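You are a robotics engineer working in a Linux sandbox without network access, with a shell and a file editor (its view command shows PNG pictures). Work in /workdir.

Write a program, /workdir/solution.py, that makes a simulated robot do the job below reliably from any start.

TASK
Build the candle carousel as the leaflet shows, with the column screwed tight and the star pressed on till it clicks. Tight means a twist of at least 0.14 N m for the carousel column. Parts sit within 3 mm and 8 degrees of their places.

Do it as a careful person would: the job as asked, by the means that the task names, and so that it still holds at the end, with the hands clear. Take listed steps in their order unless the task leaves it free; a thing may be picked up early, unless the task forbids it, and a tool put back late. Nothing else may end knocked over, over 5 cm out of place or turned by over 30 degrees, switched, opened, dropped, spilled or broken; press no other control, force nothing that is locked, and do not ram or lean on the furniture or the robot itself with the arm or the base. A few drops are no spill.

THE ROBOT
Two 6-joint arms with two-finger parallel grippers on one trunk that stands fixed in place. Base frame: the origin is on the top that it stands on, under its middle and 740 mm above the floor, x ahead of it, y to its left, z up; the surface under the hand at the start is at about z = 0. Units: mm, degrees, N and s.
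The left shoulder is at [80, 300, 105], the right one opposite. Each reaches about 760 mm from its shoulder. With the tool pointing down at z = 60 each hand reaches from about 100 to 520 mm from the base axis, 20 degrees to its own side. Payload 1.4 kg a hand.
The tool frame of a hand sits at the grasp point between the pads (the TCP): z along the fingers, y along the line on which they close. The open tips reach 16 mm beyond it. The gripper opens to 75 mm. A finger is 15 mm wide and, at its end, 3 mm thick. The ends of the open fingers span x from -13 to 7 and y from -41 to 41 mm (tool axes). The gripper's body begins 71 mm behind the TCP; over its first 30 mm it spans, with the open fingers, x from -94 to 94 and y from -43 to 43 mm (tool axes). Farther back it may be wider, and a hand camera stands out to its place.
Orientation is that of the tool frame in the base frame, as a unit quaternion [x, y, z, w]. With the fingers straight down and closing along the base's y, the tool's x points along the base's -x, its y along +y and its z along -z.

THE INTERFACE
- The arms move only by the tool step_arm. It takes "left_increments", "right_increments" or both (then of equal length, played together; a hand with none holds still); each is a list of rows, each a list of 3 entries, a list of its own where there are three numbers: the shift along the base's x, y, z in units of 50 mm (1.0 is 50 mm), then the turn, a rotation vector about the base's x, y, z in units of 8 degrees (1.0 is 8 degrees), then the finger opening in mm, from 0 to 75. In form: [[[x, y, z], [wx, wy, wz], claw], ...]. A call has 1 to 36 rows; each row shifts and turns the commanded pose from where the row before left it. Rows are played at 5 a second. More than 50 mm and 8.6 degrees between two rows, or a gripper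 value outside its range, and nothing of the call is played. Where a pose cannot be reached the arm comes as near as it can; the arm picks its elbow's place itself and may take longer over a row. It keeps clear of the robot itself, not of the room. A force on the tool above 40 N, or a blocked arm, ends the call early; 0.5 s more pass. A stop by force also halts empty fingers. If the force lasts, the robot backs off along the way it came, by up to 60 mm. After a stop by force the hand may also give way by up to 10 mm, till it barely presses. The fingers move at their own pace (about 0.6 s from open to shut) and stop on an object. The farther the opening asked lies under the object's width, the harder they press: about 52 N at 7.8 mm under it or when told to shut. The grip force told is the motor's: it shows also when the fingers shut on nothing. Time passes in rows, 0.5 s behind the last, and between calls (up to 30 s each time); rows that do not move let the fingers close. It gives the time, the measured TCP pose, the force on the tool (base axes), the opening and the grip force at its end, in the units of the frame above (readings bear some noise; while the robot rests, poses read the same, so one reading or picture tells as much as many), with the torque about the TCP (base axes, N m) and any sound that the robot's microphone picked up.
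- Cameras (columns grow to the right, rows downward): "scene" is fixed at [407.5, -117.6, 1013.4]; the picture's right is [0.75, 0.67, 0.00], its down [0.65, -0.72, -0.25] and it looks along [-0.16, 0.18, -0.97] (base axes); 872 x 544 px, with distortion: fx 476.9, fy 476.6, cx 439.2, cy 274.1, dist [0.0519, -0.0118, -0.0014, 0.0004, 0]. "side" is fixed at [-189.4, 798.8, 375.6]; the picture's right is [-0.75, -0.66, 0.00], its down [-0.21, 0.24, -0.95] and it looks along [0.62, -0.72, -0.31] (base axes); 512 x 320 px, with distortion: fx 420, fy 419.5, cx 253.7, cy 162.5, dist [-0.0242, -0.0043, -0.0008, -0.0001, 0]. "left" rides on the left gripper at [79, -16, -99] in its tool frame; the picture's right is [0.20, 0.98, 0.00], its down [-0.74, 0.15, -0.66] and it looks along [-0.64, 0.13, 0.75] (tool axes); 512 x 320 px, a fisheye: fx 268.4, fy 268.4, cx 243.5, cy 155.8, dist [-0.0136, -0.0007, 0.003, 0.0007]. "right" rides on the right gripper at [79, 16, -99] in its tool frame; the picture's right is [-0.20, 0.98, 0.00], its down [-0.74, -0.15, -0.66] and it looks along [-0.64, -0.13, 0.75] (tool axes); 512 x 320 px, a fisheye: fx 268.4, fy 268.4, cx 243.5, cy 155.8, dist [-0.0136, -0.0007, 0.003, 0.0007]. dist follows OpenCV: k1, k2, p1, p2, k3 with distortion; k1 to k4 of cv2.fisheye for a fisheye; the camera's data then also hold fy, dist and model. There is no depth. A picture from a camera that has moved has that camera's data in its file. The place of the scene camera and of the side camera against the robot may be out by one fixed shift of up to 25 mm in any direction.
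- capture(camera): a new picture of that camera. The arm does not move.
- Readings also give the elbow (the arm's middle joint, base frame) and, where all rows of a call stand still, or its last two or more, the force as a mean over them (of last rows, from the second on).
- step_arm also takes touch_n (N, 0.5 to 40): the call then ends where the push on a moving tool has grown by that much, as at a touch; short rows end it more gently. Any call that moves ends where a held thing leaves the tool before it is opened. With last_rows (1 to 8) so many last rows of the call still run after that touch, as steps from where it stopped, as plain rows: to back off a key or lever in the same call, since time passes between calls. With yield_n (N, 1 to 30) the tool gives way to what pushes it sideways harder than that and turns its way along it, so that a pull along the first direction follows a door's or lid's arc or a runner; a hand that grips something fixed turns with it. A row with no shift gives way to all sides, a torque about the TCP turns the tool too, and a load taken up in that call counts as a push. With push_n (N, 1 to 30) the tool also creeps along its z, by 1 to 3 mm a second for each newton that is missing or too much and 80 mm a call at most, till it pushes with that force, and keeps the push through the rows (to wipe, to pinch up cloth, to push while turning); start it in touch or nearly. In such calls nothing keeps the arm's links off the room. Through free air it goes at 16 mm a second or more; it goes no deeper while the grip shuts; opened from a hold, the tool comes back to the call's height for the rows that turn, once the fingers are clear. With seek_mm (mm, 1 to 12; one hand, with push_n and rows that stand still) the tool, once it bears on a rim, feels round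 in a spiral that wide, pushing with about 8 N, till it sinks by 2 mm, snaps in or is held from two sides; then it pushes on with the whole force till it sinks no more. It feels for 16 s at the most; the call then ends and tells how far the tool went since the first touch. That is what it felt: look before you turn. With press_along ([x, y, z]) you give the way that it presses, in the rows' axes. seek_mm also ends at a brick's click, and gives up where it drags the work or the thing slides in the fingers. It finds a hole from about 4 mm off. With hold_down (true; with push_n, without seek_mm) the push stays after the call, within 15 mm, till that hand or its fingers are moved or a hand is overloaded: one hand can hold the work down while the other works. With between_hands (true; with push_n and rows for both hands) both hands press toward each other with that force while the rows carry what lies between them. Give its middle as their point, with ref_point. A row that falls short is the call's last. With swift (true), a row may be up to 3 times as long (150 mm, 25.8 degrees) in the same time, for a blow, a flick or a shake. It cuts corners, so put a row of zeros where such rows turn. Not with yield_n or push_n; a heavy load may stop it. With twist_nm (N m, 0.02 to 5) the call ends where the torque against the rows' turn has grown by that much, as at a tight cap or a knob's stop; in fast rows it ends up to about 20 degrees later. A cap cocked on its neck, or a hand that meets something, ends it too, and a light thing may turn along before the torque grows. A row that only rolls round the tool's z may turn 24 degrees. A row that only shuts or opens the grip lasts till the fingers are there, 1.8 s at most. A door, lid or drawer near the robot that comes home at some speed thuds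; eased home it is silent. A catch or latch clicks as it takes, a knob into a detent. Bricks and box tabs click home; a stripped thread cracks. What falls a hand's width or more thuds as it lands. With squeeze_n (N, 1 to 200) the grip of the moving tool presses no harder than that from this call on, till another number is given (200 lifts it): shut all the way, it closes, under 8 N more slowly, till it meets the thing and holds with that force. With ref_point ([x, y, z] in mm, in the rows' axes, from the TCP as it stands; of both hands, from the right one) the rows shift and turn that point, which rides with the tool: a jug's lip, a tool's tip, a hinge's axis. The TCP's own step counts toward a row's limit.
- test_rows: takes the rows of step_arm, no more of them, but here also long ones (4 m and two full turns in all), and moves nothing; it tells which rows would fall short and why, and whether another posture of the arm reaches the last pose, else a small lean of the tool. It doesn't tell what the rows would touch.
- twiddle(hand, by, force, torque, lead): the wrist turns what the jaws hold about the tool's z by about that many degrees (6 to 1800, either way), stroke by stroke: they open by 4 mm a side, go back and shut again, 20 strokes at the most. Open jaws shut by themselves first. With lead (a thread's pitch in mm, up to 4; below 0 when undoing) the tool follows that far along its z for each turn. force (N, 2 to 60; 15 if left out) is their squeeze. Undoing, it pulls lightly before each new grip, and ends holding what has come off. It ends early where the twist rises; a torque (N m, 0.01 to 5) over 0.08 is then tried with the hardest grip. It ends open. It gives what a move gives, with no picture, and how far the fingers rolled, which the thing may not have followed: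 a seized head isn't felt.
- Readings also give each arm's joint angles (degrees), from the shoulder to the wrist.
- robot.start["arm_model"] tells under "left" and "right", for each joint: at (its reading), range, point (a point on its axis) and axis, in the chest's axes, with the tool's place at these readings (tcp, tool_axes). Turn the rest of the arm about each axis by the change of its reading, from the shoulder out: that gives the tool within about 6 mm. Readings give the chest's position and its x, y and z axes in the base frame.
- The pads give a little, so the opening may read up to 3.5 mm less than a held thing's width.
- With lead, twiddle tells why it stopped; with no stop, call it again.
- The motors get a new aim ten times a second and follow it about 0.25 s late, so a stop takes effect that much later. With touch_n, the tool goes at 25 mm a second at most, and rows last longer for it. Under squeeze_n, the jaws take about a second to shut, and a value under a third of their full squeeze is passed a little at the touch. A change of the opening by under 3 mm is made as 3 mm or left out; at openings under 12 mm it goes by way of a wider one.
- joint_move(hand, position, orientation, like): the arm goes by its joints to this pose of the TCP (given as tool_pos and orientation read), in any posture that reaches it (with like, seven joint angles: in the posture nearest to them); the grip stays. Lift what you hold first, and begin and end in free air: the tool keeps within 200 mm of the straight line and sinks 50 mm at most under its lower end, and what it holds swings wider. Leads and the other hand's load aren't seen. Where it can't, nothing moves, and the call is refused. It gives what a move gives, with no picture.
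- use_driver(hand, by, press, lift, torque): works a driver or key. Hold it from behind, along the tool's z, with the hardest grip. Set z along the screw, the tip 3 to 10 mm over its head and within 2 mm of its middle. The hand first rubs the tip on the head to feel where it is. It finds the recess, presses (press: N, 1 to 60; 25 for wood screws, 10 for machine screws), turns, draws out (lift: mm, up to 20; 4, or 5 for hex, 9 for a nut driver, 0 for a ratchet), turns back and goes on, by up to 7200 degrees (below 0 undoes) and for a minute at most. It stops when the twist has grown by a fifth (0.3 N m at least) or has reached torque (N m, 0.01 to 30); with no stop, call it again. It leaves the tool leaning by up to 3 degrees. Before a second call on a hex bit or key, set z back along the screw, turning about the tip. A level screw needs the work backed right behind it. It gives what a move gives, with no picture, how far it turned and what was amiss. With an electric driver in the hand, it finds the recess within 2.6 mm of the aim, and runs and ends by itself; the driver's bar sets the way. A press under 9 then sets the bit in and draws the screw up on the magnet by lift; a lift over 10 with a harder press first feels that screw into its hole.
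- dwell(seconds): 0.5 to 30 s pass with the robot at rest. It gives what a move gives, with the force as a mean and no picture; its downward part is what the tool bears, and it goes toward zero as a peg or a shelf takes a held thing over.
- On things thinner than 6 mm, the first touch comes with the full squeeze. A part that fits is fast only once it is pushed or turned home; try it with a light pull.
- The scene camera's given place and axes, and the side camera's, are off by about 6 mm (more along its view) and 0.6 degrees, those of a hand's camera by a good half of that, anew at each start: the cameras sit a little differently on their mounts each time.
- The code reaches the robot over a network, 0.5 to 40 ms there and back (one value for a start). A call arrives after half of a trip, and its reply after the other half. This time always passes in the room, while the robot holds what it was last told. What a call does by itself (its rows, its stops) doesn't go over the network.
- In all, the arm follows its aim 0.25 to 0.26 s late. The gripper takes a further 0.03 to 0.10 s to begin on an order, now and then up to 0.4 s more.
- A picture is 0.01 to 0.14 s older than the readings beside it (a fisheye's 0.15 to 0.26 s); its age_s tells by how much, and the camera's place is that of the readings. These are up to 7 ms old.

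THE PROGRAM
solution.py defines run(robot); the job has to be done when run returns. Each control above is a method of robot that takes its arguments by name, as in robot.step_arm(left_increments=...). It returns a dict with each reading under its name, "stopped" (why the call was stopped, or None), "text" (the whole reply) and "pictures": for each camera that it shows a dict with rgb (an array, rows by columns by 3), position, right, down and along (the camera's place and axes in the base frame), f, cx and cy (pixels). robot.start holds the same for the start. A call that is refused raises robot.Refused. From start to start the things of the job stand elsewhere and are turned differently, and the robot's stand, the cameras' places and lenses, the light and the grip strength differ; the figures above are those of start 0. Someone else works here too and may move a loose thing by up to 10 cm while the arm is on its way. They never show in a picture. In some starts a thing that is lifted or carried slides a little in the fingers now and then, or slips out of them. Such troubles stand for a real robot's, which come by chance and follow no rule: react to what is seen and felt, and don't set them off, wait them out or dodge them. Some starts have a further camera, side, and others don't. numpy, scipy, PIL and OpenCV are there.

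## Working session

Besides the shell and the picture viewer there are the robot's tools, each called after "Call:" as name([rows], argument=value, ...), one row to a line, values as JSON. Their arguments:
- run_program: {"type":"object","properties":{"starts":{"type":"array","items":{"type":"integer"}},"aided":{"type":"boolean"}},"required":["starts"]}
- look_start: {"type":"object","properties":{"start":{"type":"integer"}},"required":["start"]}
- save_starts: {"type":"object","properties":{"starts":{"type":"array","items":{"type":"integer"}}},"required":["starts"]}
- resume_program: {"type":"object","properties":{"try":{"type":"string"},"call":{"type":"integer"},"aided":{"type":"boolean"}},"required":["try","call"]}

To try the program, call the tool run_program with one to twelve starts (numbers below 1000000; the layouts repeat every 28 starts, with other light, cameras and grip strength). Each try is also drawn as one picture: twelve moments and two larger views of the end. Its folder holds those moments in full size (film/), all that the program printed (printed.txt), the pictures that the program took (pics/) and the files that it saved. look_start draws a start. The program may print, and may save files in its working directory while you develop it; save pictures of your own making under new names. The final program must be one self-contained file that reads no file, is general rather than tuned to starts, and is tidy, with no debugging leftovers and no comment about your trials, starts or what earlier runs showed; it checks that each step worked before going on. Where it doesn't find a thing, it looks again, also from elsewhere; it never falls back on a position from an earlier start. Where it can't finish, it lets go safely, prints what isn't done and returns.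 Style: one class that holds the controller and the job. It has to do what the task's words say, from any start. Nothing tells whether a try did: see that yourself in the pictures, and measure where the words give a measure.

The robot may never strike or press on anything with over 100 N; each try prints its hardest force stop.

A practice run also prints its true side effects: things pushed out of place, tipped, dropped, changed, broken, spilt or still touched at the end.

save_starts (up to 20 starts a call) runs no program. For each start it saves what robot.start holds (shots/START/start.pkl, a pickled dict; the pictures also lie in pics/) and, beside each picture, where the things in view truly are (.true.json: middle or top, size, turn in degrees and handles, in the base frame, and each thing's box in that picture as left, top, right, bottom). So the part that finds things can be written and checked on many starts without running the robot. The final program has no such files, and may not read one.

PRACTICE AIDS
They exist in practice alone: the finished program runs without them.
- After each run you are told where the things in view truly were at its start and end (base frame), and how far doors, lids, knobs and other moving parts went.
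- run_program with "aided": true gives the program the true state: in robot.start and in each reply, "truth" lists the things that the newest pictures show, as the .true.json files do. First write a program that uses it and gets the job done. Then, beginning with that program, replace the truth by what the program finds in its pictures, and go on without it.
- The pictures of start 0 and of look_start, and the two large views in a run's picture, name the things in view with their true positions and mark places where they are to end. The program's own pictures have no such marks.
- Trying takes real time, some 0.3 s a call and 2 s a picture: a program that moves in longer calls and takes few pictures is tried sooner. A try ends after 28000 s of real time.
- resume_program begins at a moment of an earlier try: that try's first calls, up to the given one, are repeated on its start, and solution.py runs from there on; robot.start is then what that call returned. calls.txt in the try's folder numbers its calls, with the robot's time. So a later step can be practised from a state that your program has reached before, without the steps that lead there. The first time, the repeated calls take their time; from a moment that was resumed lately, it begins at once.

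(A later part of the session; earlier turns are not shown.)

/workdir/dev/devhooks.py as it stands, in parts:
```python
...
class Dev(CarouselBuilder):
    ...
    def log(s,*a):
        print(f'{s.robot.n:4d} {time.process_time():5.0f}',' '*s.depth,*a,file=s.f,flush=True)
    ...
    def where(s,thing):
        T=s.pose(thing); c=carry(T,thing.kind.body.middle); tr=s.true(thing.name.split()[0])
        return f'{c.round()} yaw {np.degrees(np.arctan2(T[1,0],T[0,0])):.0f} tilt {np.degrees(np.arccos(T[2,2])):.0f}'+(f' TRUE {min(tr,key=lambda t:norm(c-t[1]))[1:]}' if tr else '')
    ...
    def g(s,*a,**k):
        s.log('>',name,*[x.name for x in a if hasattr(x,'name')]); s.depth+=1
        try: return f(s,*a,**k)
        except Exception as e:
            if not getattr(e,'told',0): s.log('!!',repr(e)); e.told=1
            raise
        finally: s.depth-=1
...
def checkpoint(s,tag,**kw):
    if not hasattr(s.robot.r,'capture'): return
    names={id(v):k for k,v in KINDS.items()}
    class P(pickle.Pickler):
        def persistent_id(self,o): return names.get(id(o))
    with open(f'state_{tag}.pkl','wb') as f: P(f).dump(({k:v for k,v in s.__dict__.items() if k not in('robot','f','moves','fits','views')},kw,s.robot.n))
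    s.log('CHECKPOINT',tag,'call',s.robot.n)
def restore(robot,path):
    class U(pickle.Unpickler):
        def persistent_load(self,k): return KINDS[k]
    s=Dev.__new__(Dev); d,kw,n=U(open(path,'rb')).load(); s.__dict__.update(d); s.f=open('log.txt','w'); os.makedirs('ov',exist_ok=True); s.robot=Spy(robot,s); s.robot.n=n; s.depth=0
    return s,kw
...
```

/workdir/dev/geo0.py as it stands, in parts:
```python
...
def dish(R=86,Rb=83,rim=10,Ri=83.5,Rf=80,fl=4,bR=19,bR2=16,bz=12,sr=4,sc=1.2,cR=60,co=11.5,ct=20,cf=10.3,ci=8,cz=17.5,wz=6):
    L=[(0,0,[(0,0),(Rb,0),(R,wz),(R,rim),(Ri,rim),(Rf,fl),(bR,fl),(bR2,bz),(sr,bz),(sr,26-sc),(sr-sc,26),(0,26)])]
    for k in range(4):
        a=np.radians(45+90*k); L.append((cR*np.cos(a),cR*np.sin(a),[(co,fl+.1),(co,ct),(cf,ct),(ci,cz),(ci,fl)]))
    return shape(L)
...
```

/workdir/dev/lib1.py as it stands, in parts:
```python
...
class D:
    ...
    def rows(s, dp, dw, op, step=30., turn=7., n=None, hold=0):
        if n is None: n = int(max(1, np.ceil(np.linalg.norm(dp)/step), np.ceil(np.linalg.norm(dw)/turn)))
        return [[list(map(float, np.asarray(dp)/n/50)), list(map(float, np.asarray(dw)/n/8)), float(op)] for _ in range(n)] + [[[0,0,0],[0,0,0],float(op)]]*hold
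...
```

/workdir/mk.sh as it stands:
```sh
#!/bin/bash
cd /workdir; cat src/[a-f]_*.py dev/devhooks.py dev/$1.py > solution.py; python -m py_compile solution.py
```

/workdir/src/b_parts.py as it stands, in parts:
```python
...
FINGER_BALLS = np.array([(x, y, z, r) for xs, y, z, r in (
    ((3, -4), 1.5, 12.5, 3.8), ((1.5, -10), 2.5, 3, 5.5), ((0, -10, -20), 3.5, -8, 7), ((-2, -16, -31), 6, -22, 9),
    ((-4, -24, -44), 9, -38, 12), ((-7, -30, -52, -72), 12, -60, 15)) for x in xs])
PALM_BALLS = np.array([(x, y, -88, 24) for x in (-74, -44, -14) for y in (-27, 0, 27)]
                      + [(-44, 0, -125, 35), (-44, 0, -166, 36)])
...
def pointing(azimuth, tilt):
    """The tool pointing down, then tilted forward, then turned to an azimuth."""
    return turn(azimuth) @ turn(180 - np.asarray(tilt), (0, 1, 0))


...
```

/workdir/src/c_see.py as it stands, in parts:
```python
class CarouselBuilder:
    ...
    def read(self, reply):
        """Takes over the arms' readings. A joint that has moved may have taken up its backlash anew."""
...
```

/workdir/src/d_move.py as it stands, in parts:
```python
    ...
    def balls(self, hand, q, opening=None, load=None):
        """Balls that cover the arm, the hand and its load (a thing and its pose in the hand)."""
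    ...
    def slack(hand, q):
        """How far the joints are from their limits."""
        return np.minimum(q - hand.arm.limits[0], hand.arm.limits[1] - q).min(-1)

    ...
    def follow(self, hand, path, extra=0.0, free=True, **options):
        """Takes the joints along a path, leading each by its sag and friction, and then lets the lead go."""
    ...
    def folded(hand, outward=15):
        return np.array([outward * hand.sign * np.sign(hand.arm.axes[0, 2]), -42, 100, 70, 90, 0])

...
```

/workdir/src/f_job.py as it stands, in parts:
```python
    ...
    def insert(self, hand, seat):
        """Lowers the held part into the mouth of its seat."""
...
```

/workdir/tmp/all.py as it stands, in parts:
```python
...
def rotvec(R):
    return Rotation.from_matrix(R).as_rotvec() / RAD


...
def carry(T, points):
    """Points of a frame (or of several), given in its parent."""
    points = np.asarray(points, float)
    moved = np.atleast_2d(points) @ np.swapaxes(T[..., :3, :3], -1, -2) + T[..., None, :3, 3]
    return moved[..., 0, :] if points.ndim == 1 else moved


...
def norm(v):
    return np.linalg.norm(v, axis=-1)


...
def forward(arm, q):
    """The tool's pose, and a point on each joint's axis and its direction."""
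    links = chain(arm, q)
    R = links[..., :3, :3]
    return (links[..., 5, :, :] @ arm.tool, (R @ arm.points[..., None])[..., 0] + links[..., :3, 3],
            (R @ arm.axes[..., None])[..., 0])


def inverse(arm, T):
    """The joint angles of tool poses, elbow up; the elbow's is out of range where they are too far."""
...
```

View /workdir/tmp/a.png

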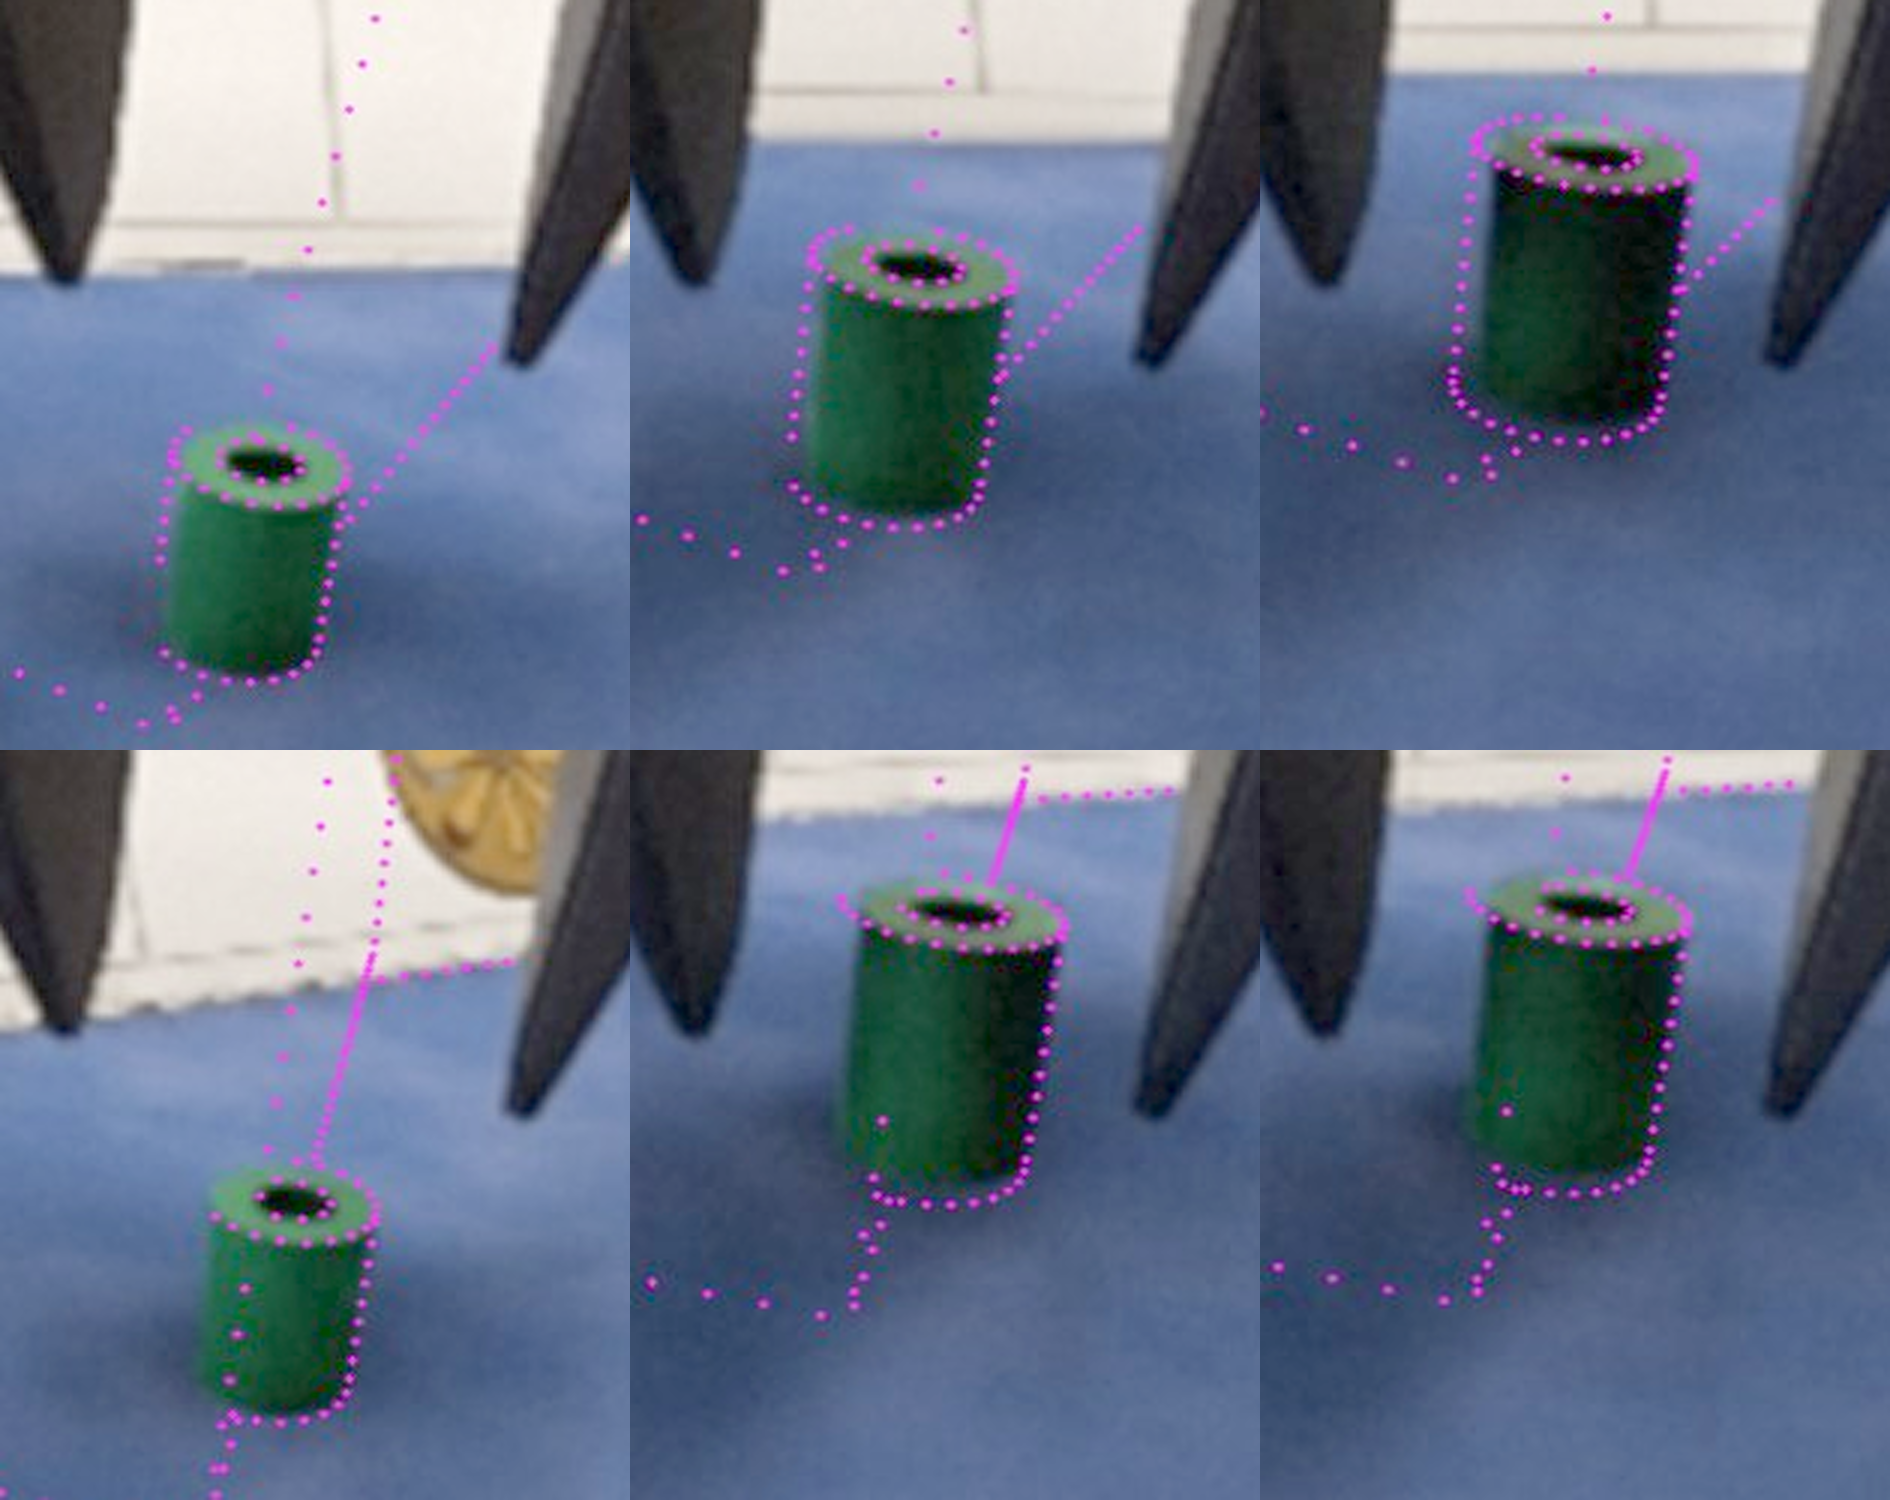

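```bash
cd /workdir && sed -n '553,560p' runs/023_start32/calls.txt | cut -c1-300; cat runs/023_start32/pics/555_left.json; df -h /workdir | tail -1; du -sh runs tmp; du -sh runs/023_start32/*| sort -h | tail -5; sed -n '/^553/,/^566/p' runs/023_start32/moves.txt | head; grep -n "^55[0-9]\|^56[0-5]" runs/023_start32/moves.txt | cut -c1-220
```

```text
553 1029.3 s capture
554 1034.7 s step_arm
555 1034.7 s capture
556 1037.4 s step_arm
557 1037.4 s capture
558 1040.1 s step_arm
559 1041.7 s step_arm
560 1041.7 s capture
{"position": [260.6, 4.1, 212.9], "right": [0.0175, 0.9991, -0.0386], "down": [0.3511, 0.0301, 0.9358], "along": [0.9362, -0.0299, -0.3503], "f": 268.4, "cx": 243.5, "cy": 155.8, "fy": 268.4, "dist": [-0.0136, -0.0007, 0.003, 0.0007], "model": "fisheye", "age_s": 0.181}/dev/vda        252G  2.8G   79G   4% /
954M	runs
274M	tmp
236K	runs/023_start32/state_yoke_0.pkl
1.9M	runs/023_start32/film.png
4.3M	runs/023_start32/film
29M	runs/023_start32/ov
77M	runs/023_start32/pics
254:550 r 17 want [ 84.81 -29.26  -0.51  29.87  -0.11   0.1 ] miss [ 0.73  0.39 -0.1  -0.49 -0.03  0.42] b [ 0.1  -0.89  1.05 -0.47  0.1   0.12] f [0.41 0.3  0.75 0.6  0.58 0.46] ex 0.0
255:552 l 31 want [159.23   6.74  13.14  16.73   2.76  -2.08] miss [-0.45  0.46  0.34 -0.52  0.45 -0.82] b [ 0.3  -0.12 -0.22  0.19  0.21  0.09] f [0.7  0.78 0.38 0.59 0.68 0.46] ex 0.0
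256:554 l 13 want [-59.4  -12.46  22.1  -26.4  -19.08 -26.97] miss [ 0.02  0.29 -0.79  0.09 -0.32  0.58] b [-0.04  0.16 -0.01 -0.2   0.56 -0.56] f [0.74 0.73 0.36 0.63 0.64 0.44] ex 0.0
257:556 l 5 want [ 1.2   4.83  2.83 -7.85  1.27  0.11] miss [ 0.1   0.12 -0.09  0.23 -0.35  0.37] b [-0.03  0.36 -0.51 -0.14  0.32 -0.1 ] f [0.75 0.76 0.38 0.63 0.61 0.45] ex 0.0
258:558 l 4 want [ 0.57  2.08  1.02 -3.6   0.89  0.33] miss [ 0.13 -0.06  0.28  0.09 -0.01  0.17] b [ 0.02  0.42 -0.55 -0.04  0.14 -0.1 ] f [0.73 0.74 0.38 0.64 0.68 0.45] ex 0.0
259:559 l 2 want [ 0.    0.69  0.   -1.14  0.    0.  ] miss [ 0.11  0.17  0.03 -0.22  0.1   0.03] b [ 0.07  0.4  -0.46 -0.01  0.14 -0.01] f [0.71 0.75 0.38 0.65 0.68 0.41] ex 0.0
260:561 l 2 want [ 0.   -0.56  0.    0.84  0.74  0.41] miss [ 0.1  -0.41 -0.03 -0.27  0.27  0.16] b [ 0.12  0.44 -0.45 -0.07  0.18  0.  ] f [0.71 0.74 0.38 0.64 0.68 0.41] ex 0.0
261:562 l 2 want [0.   0.42 0.   0.32 0.   0.  ] miss [ 0.02  0.06  0.14  0.21 -0.01  0.02] b [ 0.15  0.33 -0.46 -0.16  0.27  0.06] f [0.71 0.67 0.38 0.69 0.66 0.39] ex 0.0
262:563 l 2 want [ 0.    0.    0.   -0.53  0.    0.  ] miss [-0.12  0.04 -0.04 -0.01  0.01 -0.03] b [ 0.16  0.34 -0.4  -0.11  0.26  0.07] f [0.71 0.67 0.38 0.67 0.66 0.39] ex 0.0
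```

```bash
cd /workdir && cat > tmp/t30.py <<'P'
import sys,json,os,glob; sys.path.insert(0,'/workdir')
src=''.join(open(f).read() for f in sorted(glob.glob('/workdir/src/[a-f]_*.py')))+open('/workdir/dev/devhooks.py').read()
exec(src)
os.chdir('/workdir/tmp')
R='/workdir/runs/023_start32/'
class Rb: start={}; Refused=Exception
s,kw=restore(Rb(),R+'state_collar_0.pkl'); s.f=sys.stdout
for t in s.things: print(t.name,s.where(t), np.sqrt(np.diag(s.covariance)[t.slots]))
for h in s.hands:
    print(h.name,'errors',h.errors,'sd',np.sqrt(np.diag(s.covariance)[h.error_slots]).reshape(3,6),sep='\n')
    for n in (h.parent,h,h.eye): print(n.name,n.local[:3,3],rotvec(n.local[:3,:3]),np.sqrt(np.diag(s.covariance)[n.slots]))
print(rotvec(s.mat.local[:3,:3]),s.mat.local[:3,3],s.dish.local[:3,3],rotvec(s.dish.local[:3,:3]))
P
python tmp/t30.py
```

```text
mat [328.  -5.   1.] yaw 90 tilt 0 [2.1  2.56 0.11 0.06 0.09 0.32]
dish [330.  -2.  18.] yaw -1 tilt 1 [2.1  2.53 0.17 0.1  0.12 0.36]
leaflet [571. 357. 132.] yaw -133 tilt 0 [4.33 4.89 0.12 0.12 0.12 0.73]
rack [260. 246.  16.] yaw 90 tilt 1 [2.5  2.39 0.2  0.09 0.13 0.36]
candle [374. -47.  50.] yaw 75 tilt 1 [0.17 0.13 0.06 0.13 0.17 0.01]
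candle 2 [286. -46.  52.] yaw 59 tilt 1 [0.13 0.08 0.06 0.09 0.13 0.01]
candle 3 [375.  41.  50.] yaw 15 tilt 1 [0.14 0.14 0.08 0.13 0.14 0.01]
candle 4 [287.  42.  52.] yaw 15 tilt 2 [0.2  0.2  0.09 0.19 0.19 0.01]
wheel [ 438. -266.   18.] yaw -15 tilt 1 [2.57 2.9  0.22 0.11 0.12 0.36]
yoke [332.  -2. 134.] yaw -3 tilt 2 [0.2  0.17 0.13 0.56 0.27 0.55]
column [332.  -2. 108.] yaw -1 tilt 1 [0.05 0.05 0.04 0.04 0.04 0.01]
star [360. 334.  11.] yaw 41 tilt 100 [2.94 2.68 0.29 0.4  0.43 0.68]
bell [283.   1. 139.] yaw 58 tilt 1 [0.3  0.48 0.21 1.22 0.94 8.95]
bell 2 [383.  -5. 137.] yaw 69 tilt 1 [0.39 0.47 0.34 0.85 0.87 2.  ]
collar [    0.     0. -8989.] yaw 0 tilt 0 [1.61 1.61 0.33 1.01 1.01 1.18]
left hand
errors
[[-0.12 -0.4  -0.1  -0.14 -1.57  3.93]
 [ 0.    0.05  0.06  0.15  0.6  -0.  ]
 [ 0.05  0.   -0.    0.03  0.   -0.  ]]
sd
[[0.49 0.1  0.38 0.12 0.07 0.75]
 [0.25 0.01 0.07 0.11 0.21 0.25]
 [0.07 0.06 0.07 0.07 0.09 0.09]]
left base [-1.11  3.65  1.31] [0.16 0.89 0.07] [3.31 2.12 0.75 0.07 0.09 0.39]
left hand [-1.16 -0.79 -0.26] [ 0.07  0.32 -0.35] [0.33 0.58 0.4  0.11 0.14 0.75]
left [ 74.19 -14.37 -98.98] [-34.56 -27.91  74.77] [0.21 0.33 0.18 0.1  0.13 0.14]
right hand
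errors
[[-0.47  0.49  0.19 -0.25 -1.78 -0.33]
 [ 0.    0.05 -0.05  0.18  0.43  0.  ]
 [-0.06 -0.05 -0.05  0.04  0.09  0.08]]
sd
[[0.5  0.12 0.49 0.16 0.08 0.75]
 [0.25 0.01 0.09 0.13 0.22 0.25]
 [0.08 0.07 0.07 0.08 0.08 0.09]]
right base [-0.66 -4.36 -0.21] [-0.53  0.15 -0.02] [3.32 2.12 0.89 0.07 0.09 0.39]
right hand [ 0.12  0.18 -1.79] [-0.13  0.19 -0.24] [0.42 0.6  0.46 0.12 0.18 0.75]
right [ 80.32  16.52 -96.26] [-29.58 -36.18  96.58] [0.25 0.34 0.25 0.1  0.17 0.15]
[ 0.02 -0.19 89.92] [328.2   -5.12  -6.9 ] [329.55  -2.52   4.8 ] [-0.2   1.26 -0.55]
```

```bash
cd /workdir
grep -n "^22[0-5] \|^25[0-2] " runs/023_start9/moves.txt | cut -c1-140; ls runs/023_start9/pics | sed -n '/^22[0-9]/p' | tr '\n' ' '; cat runs/023_start9/pics/22[0-9]_left.json | cut -c1-150; grep -n -A3 "^ 22[0-2]" runs/023_start9/log.txt | cut -c1-200 | head -20; ls runs/023_start9/film
```

```text
119:220 r 16 want [-22.69 -54.05  53.22   0.37  -7.    -4.24] miss [-0.28 -0.33 -0.1   0.05 -0.19  0.03] b [-0.11  0.13 -0.45  0.38 -0.42  0
120:222 l 17 want [ 76.69 -11.27  58.08 -37.72  38.35  36.46] miss [ 0.53  0.11 -1.79  1.21  0.47  0.39] b [-0.82  0.19 -0.18  0.21 -0.86 -0
121:224 l 2 want [-0.55 -0.11  1.79 -1.22 -0.49 -0.41] miss [ 0.98 -0.05 -1.75  1.14  0.88  0.44] b [-0.82  0.19 -0.18  0.21 -0.86 -0.55] f 
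122:225 l 17 want [-76.75  11.38 -56.4   37.04 -38.22 -36.29] miss [ 0.65 -1.12  2.39 -1.8   0.75  1.13] b [-0.82  0.2  -0.14  0.21 -0.84 -0
137:250 l 18 want [ 75.85 -10.65  56.57 -37.08  37.26  35.57] miss [-0.66 -1.67 -1.15  1.27 -0.35  1.04] b [-0.98 -0.84  1.53 -1.3  -0.41  0
138:252 l 2 want [ 0.66  1.67  1.16 -1.28  0.34 -1.05] miss [ 1.17 -0.39 -1.52  1.2   1.02  1.05] b [-0.98 -0.84  1.53 -1.3  -0.41  0.07] f 
132: 221    86    look candle:0.41/90 sur 2
133: 222    86      reply ["left hand out of reach, approached as far as the arm can: row 18 (row 18: the arm would meet the robot's body; short by 8.0 mm and 0.0 degrees)"]
134: 222    86    !! RuntimeError('the left hand was held up: out of reach')
135: 222    86  > back_off
136: 222    86  > mount candle
137: 222    86   > come_over right hand
138- 223    86    look candle:0.40/90 sur 0
139- 224    86      reply ["left hand out of reach, approached as far as the arm can: row 2 (row 2: the arm would meet the robot's body; short by 4.0 mm and 0.0 degrees)"]
140- 224    86    !! RuntimeError('the left hand was held up: out of reach')
00_0s.png
01_24s.png
02_38s.png
03_111s.png
04_146s.png
05_183s.png
06_228s.png
07_286s.png
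08_361s.png
09_505s.png
10_629s.png
11_763s.pngcat: 'runs/023_start9/pics/22[0-9]_left.json': No such file or directory
```

View /workdir/runs/023_start9/film.png

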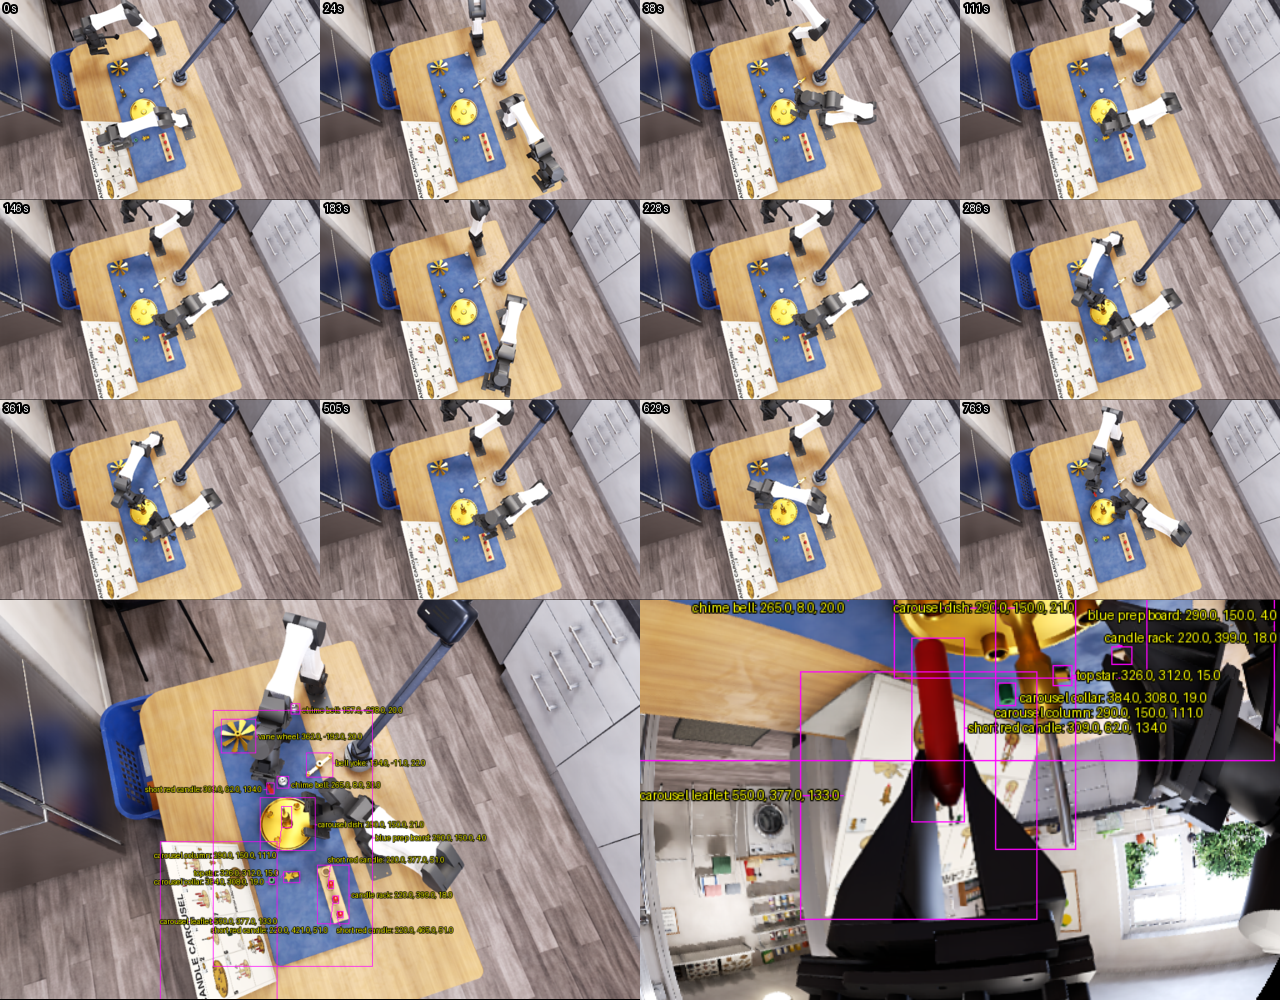

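```bash
cd /workdir && cat > dev/off.py <<'P'
import sys,json,os,glob; sys.path.insert(0,'/workdir')
exec(''.join(open(f).read() for f in sorted(glob.glob('/workdir/src/[a-f]_*.py')))+open('/workdir/dev/devhooks.py').read())
os.chdir('/workdir/tmp')
class Rb: start={}; Refused=Exception
def load(run,tag):
    s,kw=restore(Rb(),glob.glob(f'/workdir/runs/{run}*')[0]+f'/state_{tag}.pkl'); s.f=sys.stdout; return s
P
cat > tmp/t31.py <<'P'
exec(open('/workdir/dev/off.py').read())
s=load('023_start9','candle_0'); h=s.left
print(h.arm.limits, h.arm.points, s.folded(h))
for d in ([76.69,-11.27,58.08,-37.72,38.35,36.46],):
  for miss in (0,np.array([0.53,0.11,-1.79,1.21,0.47,0.39])):
    q=s.folded(h)+d+miss; T,P,A=forward(h.arm,q); print(q,T[:3,3],T[:3,2],P,sep='\n')
    c,r=s.balls(h,q); print('mast',(norm(c[:,:2])-r).min(),c[(norm(c[:,:2])-r).argmin()],r[(norm(c[:,:2])-r).argmin()])
    b=norm(c[:-13,:2]-P[0,:2])-r[:-13]; print('base',b.min(),c[b.argmin()]); print('low',(c[:,2]-r).min(),c[(c[:,2]-r).argmin()])
    print(c[-13:])
P
python tmp/t31.py; grep -h "robot's body\|would meet" runs/*/log.txt | sed 's/.*row [0-9]*: //' | cut -c1-40 | sort | uniq -c
```

```text
[[-148.  -88.    2.  -88.    2. -118.]
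 [ 173.  118.  175.   88.  178.  118.]] [[ 59.9  300.    64.  ]
 [ 79.9  300.   104.9 ]
 [ 79.87 299.93 368.95]
 [ 19.89 299.97 613.97]
 [-19.62 299.97 687.91]
 [ 19.94 264.6  687.91]] [-15. -42. 100.  70.  90.   0.]
[ 61.69 -53.27 158.08  32.28 128.35  36.46]
[220.4  176.52  72.47]
[ 0.8  -0.18 -0.57]
[[ 59.9  300.    64.  ]
 [ 69.39 282.39 104.9 ]
 [-31.05 468.68 262.79]
 [ 88.61 246.66 258.14]
 [126.2  176.86 230.89]
 [140.74 196.14 183.65]]
mast 179.67090637597224 [133.53 178.19 226.86] 43.0
base 75.82545348050508 [119.71 205.51 201.22]
low 18.748521135139704 [ 64.7  299.52  61.75]
[[ 64.7  299.52  61.75]
 [ 74.77 282.07 102.57]
 [ 54.51 319.04 134.38]
 [ 34.26 356.02 166.18]
 [ 14.01 392.99 197.99]
 [ -6.24 429.97 229.79]
 [-26.5  466.94 261.59]
 [ -2.01 422.84 260.84]
 [ 22.48 378.73 260.09]
 [ 46.97 334.63 259.33]
 [ 71.45 290.53 258.58]
 [ 95.94 246.42 257.83]
 [133.53 178.19 226.86]]
[ 62.22 -53.16 156.29  33.49 128.82  36.85]
[220.89 174.09  81.81]
[ 0.8  -0.18 -0.57]
[[ 59.9  300.    64.  ]
 [ 69.22 282.31 104.9 ]
 [-29.34 469.25 263.19]
 [ 88.27 246.1  265.94]
 [125.32 175.76 239.35]
 [140.35 194.78 192.15]]
mast 178.327255536786 [132.74 177.11 235.31] 43.0
base 76.54330886324912 [119.25 204.38 209.41]
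low 18.748521135139704 [ 64.7  299.52  61.75]
[[ 64.7  299.52  61.75]
 [ 74.61 281.98 102.58]
 [ 54.73 319.09 134.46]
 [ 34.85 356.2  166.34]
 [ 14.97 393.31 198.23]
 [ -4.91 430.41 230.11]
 [-24.79 467.52 261.99]
 [ -0.7  423.2  262.72]
 [ 23.38 378.88 263.45]
 [ 47.47 334.55 264.17]
 [ 71.56 290.23 264.9 ]
 [ 95.65 245.9  265.63]
 [132.74 177.11 235.31]]
      6 the arm would meet the robot's body; sho
```

```bash
cd /workdir && cat > dev/t_body.py <<'P'
def run(robot):
    s=Dev(robot); out=[]; dice=np.random.default_rng(0)
    for h in s.hands:
        s.follow(h, h.q + np.outer(np.linspace(0.25, 1, 4), (0, -18, 0, 0, 0, 0))); s.follow(h,np.linspace(h.q,s.folded(h),12))
    for h,N in ((s.left,420),(s.right,120)):
        n=0
        while n<N:
            p=dice.uniform((60,-100,15),(330,560,280))*(1,h.sign,1); b=p-h.arm.points[0]
            T=pointing(np.degrees(np.arctan2(b[1],b[0]))+dice.uniform(-75,75),dice.uniform(-20,90)); T[:3,3]=p
            q=inverse(h.arm,T)
            if s.slack(h,q)<3: continue
            c,r=s.balls(h,q)
            if (c[:-13,2]-r[:-13]).min()<0 or (c[:-13,0].min()>170 and dice.uniform()<0.9): continue
            path=np.linspace(inverse(h.arm,h.aim),q,25)[1:]; rows=[]; aim=h.aim
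            for U in forward(h.arm,path)[0]:
                rows.append([((U[:3,3]-aim[:3,3])/50).tolist(),(rotvec(U[:3,:3]@aim[:3,:3].T)/8).tolist(),75.]); aim=U
            try: rep=robot.test_rows(**{h.side+'_increments':rows})
            except Exception as e: s.log(repr(e)); n+=1; continue
            out.append((h.side,path,rep['text'])); n+=1
    pickle.dump(out,open('body.pkl','wb')); s.checkpoint('end')
P
./mk.sh t_body
```

```text
(no output)
```

Call:
run_program(starts=[9], aided=true)

```text
start 9: the program ran to its end; ended at 18 s after 544 calls; force stops 0; side effects: none; picture: runs/024_start9/film.png
truly, at the start (base frame, mm): carousel dish middle [290.0, 150.0, 21.0], turned -90.0 degrees; short red candle middle [220.0, 466.0, 51.0], turned -90.0 degrees; short red candle middle [220.0, 422.0, 51.0], turned -90.0 degrees; short red candle middle [220.0, 378.0, 51.0], turned -90.0 degrees; short red candle middle [220.0, 334.0, 51.0], turned -90.0 degrees; bell yoke middle [134.0, -11.0, 22.0], turned -154.0 degrees; chime bell middle [157.0, -238.0, 20.0], turned 51.0 degrees; chime bell middle [265.0, 8.0, 20.0], turned -30.0 degrees; carousel collar middle [384.0, 308.0, 19.0], turned -91.0 degrees; vane wheel middle [362.0, -192.0, 20.0], turned -164.0 degrees; carousel column middle [380.0, 5.0, 97.0], turned -90.0 degrees; top star middle [326.0, 312.0, 15.0], turned 89.0 degrees; carousel leaflet middle [550.0, 377.0, 133.0], turned -89.0 degrees; blue prep board middle [290.0, 150.0, 4.0], turned -90.0 degrees; candle rack middle [220.0, 400.0, 18.0], turned -90.0 degrees
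truly, at the end (base frame, mm): carousel dish middle [290.0, 150.0, 21.0], turned -90.0 degrees; short red candle middle [220.0, 466.0, 51.0], turned -90.0 degrees; short red candle middle [220.0, 422.0, 51.0], turned -90.0 degrees; short red candle middle [220.0, 378.0, 51.0], turned -90.0 degrees; short red candle middle [220.0, 334.0, 51.0], turned -90.0 degrees; bell yoke middle [134.0, -11.0, 22.0], turned -154.0 degrees; chime bell middle [157.0, -238.0, 20.0], turned 51.0 degrees; chime bell middle [265.0, 8.0, 20.0], turned -30.0 degrees; carousel collar middle [384.0, 308.0, 19.0], turned -91.0 degrees; vane wheel middle [362.0, -192.0, 20.0], turned -164.0 degrees; carousel column middle [380.0, 5.0, 97.0], turned -90.0 degrees; top star middle [326.0, 312.0, 15.0], turned 89.0 degrees; candle rack middle [220.0, 400.0, 18.0], turned -90.0 degrees; blue prep board middle [290.0, 150.0, 4.0], turned -90.0 degrees; carousel leaflet middle [550.0, 377.0, 133.0], turned -89.0 degrees
```

```bash
cd /workdir && cat > tmp/t32.py <<'P'
exec(open('/workdir/dev/off.py').read())
import re,collections
s=load('024_start9','end'); D=pickle.load(open('/workdir/runs/024_start9/body.pkl','rb'))
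C=collections.Counter(re.sub(r'[-\d.]+','N',t)[:150] for _,_,t in D)
for k,v in C.most_common(8): print(v,k)
bad=[d for d in D if 'body' in d[2]]; print(len(bad)); print(bad[0][2][:900]); print(bad[5][2][:900])
P
python tmp/t32.py
```

```text
464 every row is in reach
10 left hand would fall short: row N (row N: the arm would meet the robot's body; short by N mm and N degrees; no clear posture reaches the last pose fro
7 left hand would fall short: row N, N, N, N, N, N (row N: the arm would meet the robot's body; short by N mm and N degrees; no clear posture reaches th
7 right hand would fall short: row N (row N: the arm would meet the robot's body; short by N mm and N degrees; no clear posture reaches the last pose fr
6 left hand would fall short: row N, N (row N: the arm would meet the robot's body; short by N mm and N degrees; no clear posture reaches the last pose 
6 left hand would fall short: row N, N, N, N, N (row N: the arm would meet the robot's body; short by N mm and N degrees; no clear posture reaches the l
5 left hand would fall short: row N, N, N (row N: the arm would meet the robot's body; short by N mm and N degrees; no clear posture reaches the last po
4 left hand would fall short: row N, N, N, N, N, N, N (row N: the arm would meet the robot's body; short by N mm and N degrees; no clear posture reaches
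76
left hand would fall short: row 18, 19, 20, 21, 22, 23, 24 (row 18: the arm would meet the robot's body; short by 11.0 mm and 2.0 degrees; no clear posture reaches the last pose from here; it does with the tool turned by [-16.0, 22.0, 13.0] degrees about the base axes)
left hand would fall short: row 24 (row 24: the arm would meet the robot's body; short by 10.0 mm and 1.0 degrees; no clear posture reaches the last pose from here; it does with the tool turned by [-7.0, 13.0, -1.0] degrees about the base axes)
```

```bash
cd /workdir && cat >> tmp/t32.py <<'P'
ok=[];no=[]
for side,path,t in D:
    h=getattr(s,side); m=re.search(r'short: row (\d+)',t)
    k=int(m.group(1))-1 if m else len(path)
    if m and 'body' not in t: print(t[:200]); continue
    ok+=[(h,q) for q in path[max(k-3,0):k]]
    if m: no.append((h,path[k]))
def feats(h,q):
    c,r=s.balls(h,q,75); c=c*(1,h.sign,1); n=len(FINGER_BALLS)*2; g={'fin':slice(0,n),'palm':slice(n,n+len(PALM_BALLS)),'cam':slice(n+len(PALM_BALLS),-13),'arm':slice(-10,None)}
    o=[]
    for k,sl in g.items():
        cc,rr=c[sl],r[sl]; o.append((norm(cc[:,:2])-rr).min())
        if k!='arm': o.append((np.hypot(norm(cc[:,:2]-(60,300)),np.maximum(cc[:,2]-105,0))-rr).min())
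    return o
O=np.array([feats(*x) for x in ok]); N=np.array([feats(*x) for x in no])
print('mast/base: fin palm cam arm'); print('ok min',O.min(0))
idx=np.argsort(N[:,[0,2,4,6]].min(1))
for i in idx[::2]: h,q=no[i]; T=forward(h.arm,q)[0]; print(N[i].round(),q.round(),T[:3,3].round(),carry(T,(82,-16*h.sign,-102)).round())
P
python tmp/t32.py | tail -42
```

```text
left hand would fall short: row 18, 19, 20, 21, 22, 23, 24 (row 18: the arm would meet the robot's body; short by 11.0 mm and 2.0 degrees; no clear posture reaches the last pose from here; it does with the tool turned by [-16.0, 22.0, 13.0] degrees about the base axes)
left hand would fall short: row 24 (row 24: the arm would meet the robot's body; short by 10.0 mm and 1.0 degrees; no clear posture reaches the last pose from here; it does with the tool turned by [-7.0, 13.0, -1.0] degrees about the base axes)
mast/base: fin palm cam arm
ok min [ -8.46  60.86 -30.97  65.46  -6.36  46.04 -32.5 ]
[ -8. 263.   7. 276.  88. 236.  23.] [ 89.   6. 102.  62.  80. -46.] [ 67.  12. 103.] [130. -73. 181.]
[ 11. 184.  22. 195.  66. 219.  -6.] [ 99. -11. 127.  51. 118.  66.] [66. 47. 70.] [-48.  94. 116.]
[ 69. 326.  65. 329.   8. 273.  35.] [87. 27. 94. 55. 92. 23.] [ 68. -56.  22.] [ 14.  17. 118.]
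[  9. 269.  23. 276. 108. 253.  50.] [ 84.  11. 115.  40.  70. -55.] [75. 34. 25.] [155. -51.  85.]
[103. 251.  76. 261.  10. 279.  67.] [ 80.   5. 114.  49. 111.  61.] [138.  -9.  61.] [ 22.  10. 120.]
[ 16. 215.  17. 229. 118. 190.  32.] [ 87.   6. 114.  60.  94. -39.] [112.  47.  59.] [140. 122. 164.]
[327.  58. 333.  82. 331.  84.  83.] [-65. -54. 137.  78.  74. -55.] [114. 385. 113.] [  1. 345. 169.]
[117.  64. 116.  99. 231. 110.  99.] [ 95. -34. 133.  79.  91. -41.] [ 82. 200. 103.] [129. 271. 203.]
[153.  67. 136. 103. 245. 100. 114.] [ 88. -36. 132.  80.  94. -25.] [  95. -211.  113.] [ 103. -300.  210.]
[118. 163. 136. 147. 211.  61. 161.] [ 65. -48. 141.  46.  89.  -1.] [139. 123. 116.] [ 74. 235. 141.]
[365.  64. 358.  75. 316.  92. 125.] [-52. -48. 144.  67. 104.  48.] [ 126. -398.   76.] [ 159. -289.  142.]
[199.  79. 168.  77. 186.  96. 126.] [ 86. -36. 149.  72. 151.  89.] [191. 212.  87.] [ 63. 190.  63.]
[380.  84. 386.  87. 345.  55. 130.] [-67. -37. 148.  56.  82. -38.] [110. 424.  42.] [ 25. 358. 118.]
[134. 144. 155. 137. 242.  72. 207.] [ 47. -47. 144.  43.  62. -29.] [ 150. -118.  110.] [ 126. -248.  120.]
[350.  61. 365.  80. 398.  99. 138.] [-72. -34. 141.  79.  51. -94.] [161. 378.  80.] [ 36. 411. 107.]
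[212.  62. 182.  80. 144. 131. 153.] [ 67. -34. 142.  75. 127.  95.] [ 164. -220.   72.] [  59. -147.  105.]
[380. 113. 325. 108. 292.  44. 150.] [-40. -61. 141.  60. 102.  15.] [154. 408. 123.] [100. 289. 146.]
[413. 162. 386. 151. 345.  63. 155.] [-44. -43. 140.  48.  87.  -5.] [204. 430. 107.] [114. 341. 142.]
[372. 163. 320. 147. 324.  61. 166.] [-36. -66. 141.  46.  86.  -2.] [216. 399. 174.] [113. 319. 155.]
[169. 123. 183. 126. 262.  62. 208.] [ 46. -40. 135.  62.  84. -21.] [164. 188. 106.] [103. 288. 167.]
[178.  76. 192.  80. 282. 100. 251.] [ 28. -26. 150.  65.  38. -98.] [113. 155.  46.] [170. 274.  45.]
[384.  85. 398. 106. 395. 128. 185.] [-96. -23. 136.  70.  86.  39.] [ 87. 425.  72.] [148. 382. 180.]
[191. 120. 204. 127. 266.  70. 219.] [ 42. -26. 134.  66.  89. -17.] [169. 212.  80.] [107. 283. 172.]
[282. 104. 291. 108. 309.  51. 196.] [-28. -62. 135.  72.  65. -33.] [ 178. -307.  146.] [  48. -320.  166.]
[198. 102. 212.  99. 254.  45. 213.] [ 50. -59. 141.  64.  98.  14.] [152. 213. 113.] [ 38. 269. 150.]
[200. 128. 214. 120. 262.  48. 225.] [ 45. -63. 138.  61.  94.   5.] [ 166. -206.  145.] [  54. -275.  161.]
[349.  58. 344.  79. 338. 124. 203.] [-26. -39. 139.  80. 124.  89.] [ 128. -398.   89.] [ 197. -292.  127.]
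[383.  78. 339.  72. 351.  70. 206.] [-132.  -38.  152.   70.   25.  -95.] [ 93. 460.  83.] [  7. 365.  52.]
[210.  59. 227.  86. 240.  84. 247.] [ 30. -26. 139.  76.  86.  14.] [114. 242.  74.] [ 49. 249. 188.]
[303. 114. 317. 115. 350.  60. 229.] [-16. -47. 142.  57.  61. -41.] [228. 291. 105.] [112. 347. 131.]
[234. 108. 248. 118. 272.  78. 254.] [ 25. -34. 133.  75.  90.   0.] [ 158. -253.  103.] [  67. -278.  194.]
[405. 104. 395. 111. 397. 136. 243.] [-127.  -11.  148.   57.   34. -107.] [ 64. 483.  27.] [-44. 409.  15.]
[339. 168. 334. 155. 325.  70. 244.] [ -9. -47. 142.  41.  82. -10.] [269. 317. 118.] [139. 309. 134.]
[260. 118. 271. 119. 298.  54. 252.] [ -4. -64. 134.  68.  74. -19.] [182. 278. 158.] [ 54. 308. 172.]
[294. 142. 304. 137. 324.  60. 255.] [ -2. -49. 140.  50.  73. -23.] [245. 273. 123.] [121. 315. 144.]
[296. 120. 307. 126. 308.  66. 256.] [ -1. -39. 133.  67.  87. -13.] [ 198. -304.  108.] [  87. -310.  180.]
[285. 116. 295. 121. 287.  66. 259.] [  2. -40. 134.  70.  90.  -4.] [183. 297. 109.] [ 74. 291. 184.]
[260. 138. 270. 136. 288.  62. 263.] [ 11. -57. 133.  63.  85.  -8.] [ 202. -266.  156.] [  75. -293.  179.]
```

```bash
cd /workdir && sed -i '/^def feats/,$d' tmp/t32.py && cat >> tmp/t32.py <<'P'
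no.append((s.left,np.array([61.69,-53.27,158.08,32.28,128.35,36.46]))); ok.append((s.left,np.array([62.22,-53.16,155.5,33.49,128.82,36.85])))
def feats(h,q):
    c,r=s.balls(h,q,75); n=len(FINGER_BALLS)*2; g={'fin':slice(0,n),'palm':slice(n,n+len(PALM_BALLS)),'cam':slice(n+len(PALM_BALLS),-13)}
    o=[(norm(c[:,:2])-r).min()]
    for k,sl in g.items():
        d=norm(c[sl,None]-c[None,-13:-7])-r[sl,None]; o+=[d[:,:2].min(),d[:,2:].min()]
    return o
O=np.array([feats(*x) for x in ok]); N=np.array([feats(*x) for x in no])
print('mast fin(base,upper) palm cam'); print('ok min',O.min(0),np.percentile(O,3,0),sep='\n')
for i in np.argsort(N[:,1:].min(1))[::-1][:40]:
    if N[i,0]>40: print(N[i].round(),no[i][1].round())
P
python tmp/t32.py | tail -34
```

```text
left hand would fall short: row 24 (row 24: the arm would meet the robot's body; short by 10.0 mm and 1.0 degrees; no clear posture reaches the last pose from here; it does with the tool turned by [-7.0, 13.0, -1.0] degrees about the base axes)
mast fin(base,upper) palm cam
ok min
[-32.5   45.93  63.68  56.39  70.18  44.98  35.55]
[26.36 65.33 86.24 79.89 91.53 56.72 52.68]
[ 46. 162. 176. 170. 178. 221. 229.] [ 83.  -2. 131.  51. 133.  90.]
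[111. 125. 161. 102. 118.  98. 149.] [ 89. -51. 159.  25. 127.  30.]
[243.  94. 118.  94. 114. 127. 156.] [-127.  -11.  148.   57.   34. -107.]
[174. 111. 148.  94. 113.  93. 142.] [ 62. -53. 158.  32. 128.  36.]
[125. 146. 180. 127. 138.  93. 141.] [-92. -39. 155.  21.  59. -30.]
[123. 103. 124.  94. 115.  81. 128.] [-89. -38. 151.  48.  28. -64.]
[204.  68.  97.  79.  99. 136. 160.] [-54. -19. 144.  68. 133. 108.]
[185.  65.  87.  88.  96. 119. 110.] [-96. -23. 136.  70.  86.  39.]
[126.  69.  85.  63.  78.  83. 117.] [ 86. -36. 149.  72. 151.  89.]
[178.  62.  96.  62.  90.  88. 122.] [ 28. -26. 150.  65.  38. -98.]
[206.  69.  89.  58.  78.  63. 102.] [-132.  -38.  152.   70.   25.  -95.]
[118. 125. 155. 109. 131.  55. 102.] [ 85. -60. 150.  39. 116.  19.]
[212.  72.  99.  54.  84.  66. 112.] [ 47. -56. 157.  56. 143.  61.]
[134. 128. 153. 120. 141.  53.  91.] [ 47. -47. 144.  43.  62. -29.]
[244. 150. 177. 138. 157.  52.  84.] [ -9. -47. 142.  41.  82. -10.]
[166. 149. 174. 134. 154.  48.  74.] [-36. -66. 141.  46.  86.  -2.]
[144.  48.  79.  67.  85.  85.  96.] [-48. -43. 142.  67.  76. -60.]
[255. 149. 177. 133. 154.  48.  78.] [ -1. -25. 142.  44.  90.  -0.]
[125.  47.  77.  60.  79.  84.  97.] [-52. -48. 144.  67. 104.  48.]
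[169. 106. 125. 111. 121.  55.  47.] [ 46. -40. 135.  62.  84. -21.]
[252. 120. 137. 121. 130.  56.  47.] [ 20. -42. 134.  62.  85. -13.]
[114.  47.  73.  91.  86. 102.  52.] [ 88. -36. 132.  80.  94. -25.]
[210.  47.  76.  69.  76.  83.  50.] [ 30. -26. 139.  76.  86.  14.]
[187.  47.  68.  65.  76.  96. 115.] [-113.  -27.  141.   83.   46. -112.]
[155. 144. 169. 134. 151.  47.  70.] [-44. -43. 140.  48.  87.  -5.]
[230. 134. 127. 128. 122.  47.  63.] [-12. -53. 134.  70.  31. -52.]
[138.  47.  65.  64.  74.  83. 106.] [-72. -34. 141.  79.  51. -94.]
[172.  53.  72.  48.  63.  47.  48.] [ 84. -69. 146.  72. 110.  33.]
[209. 132. 132. 128. 126.  57.  46.] [  5. -63. 132.  68.  53. -30.]
```

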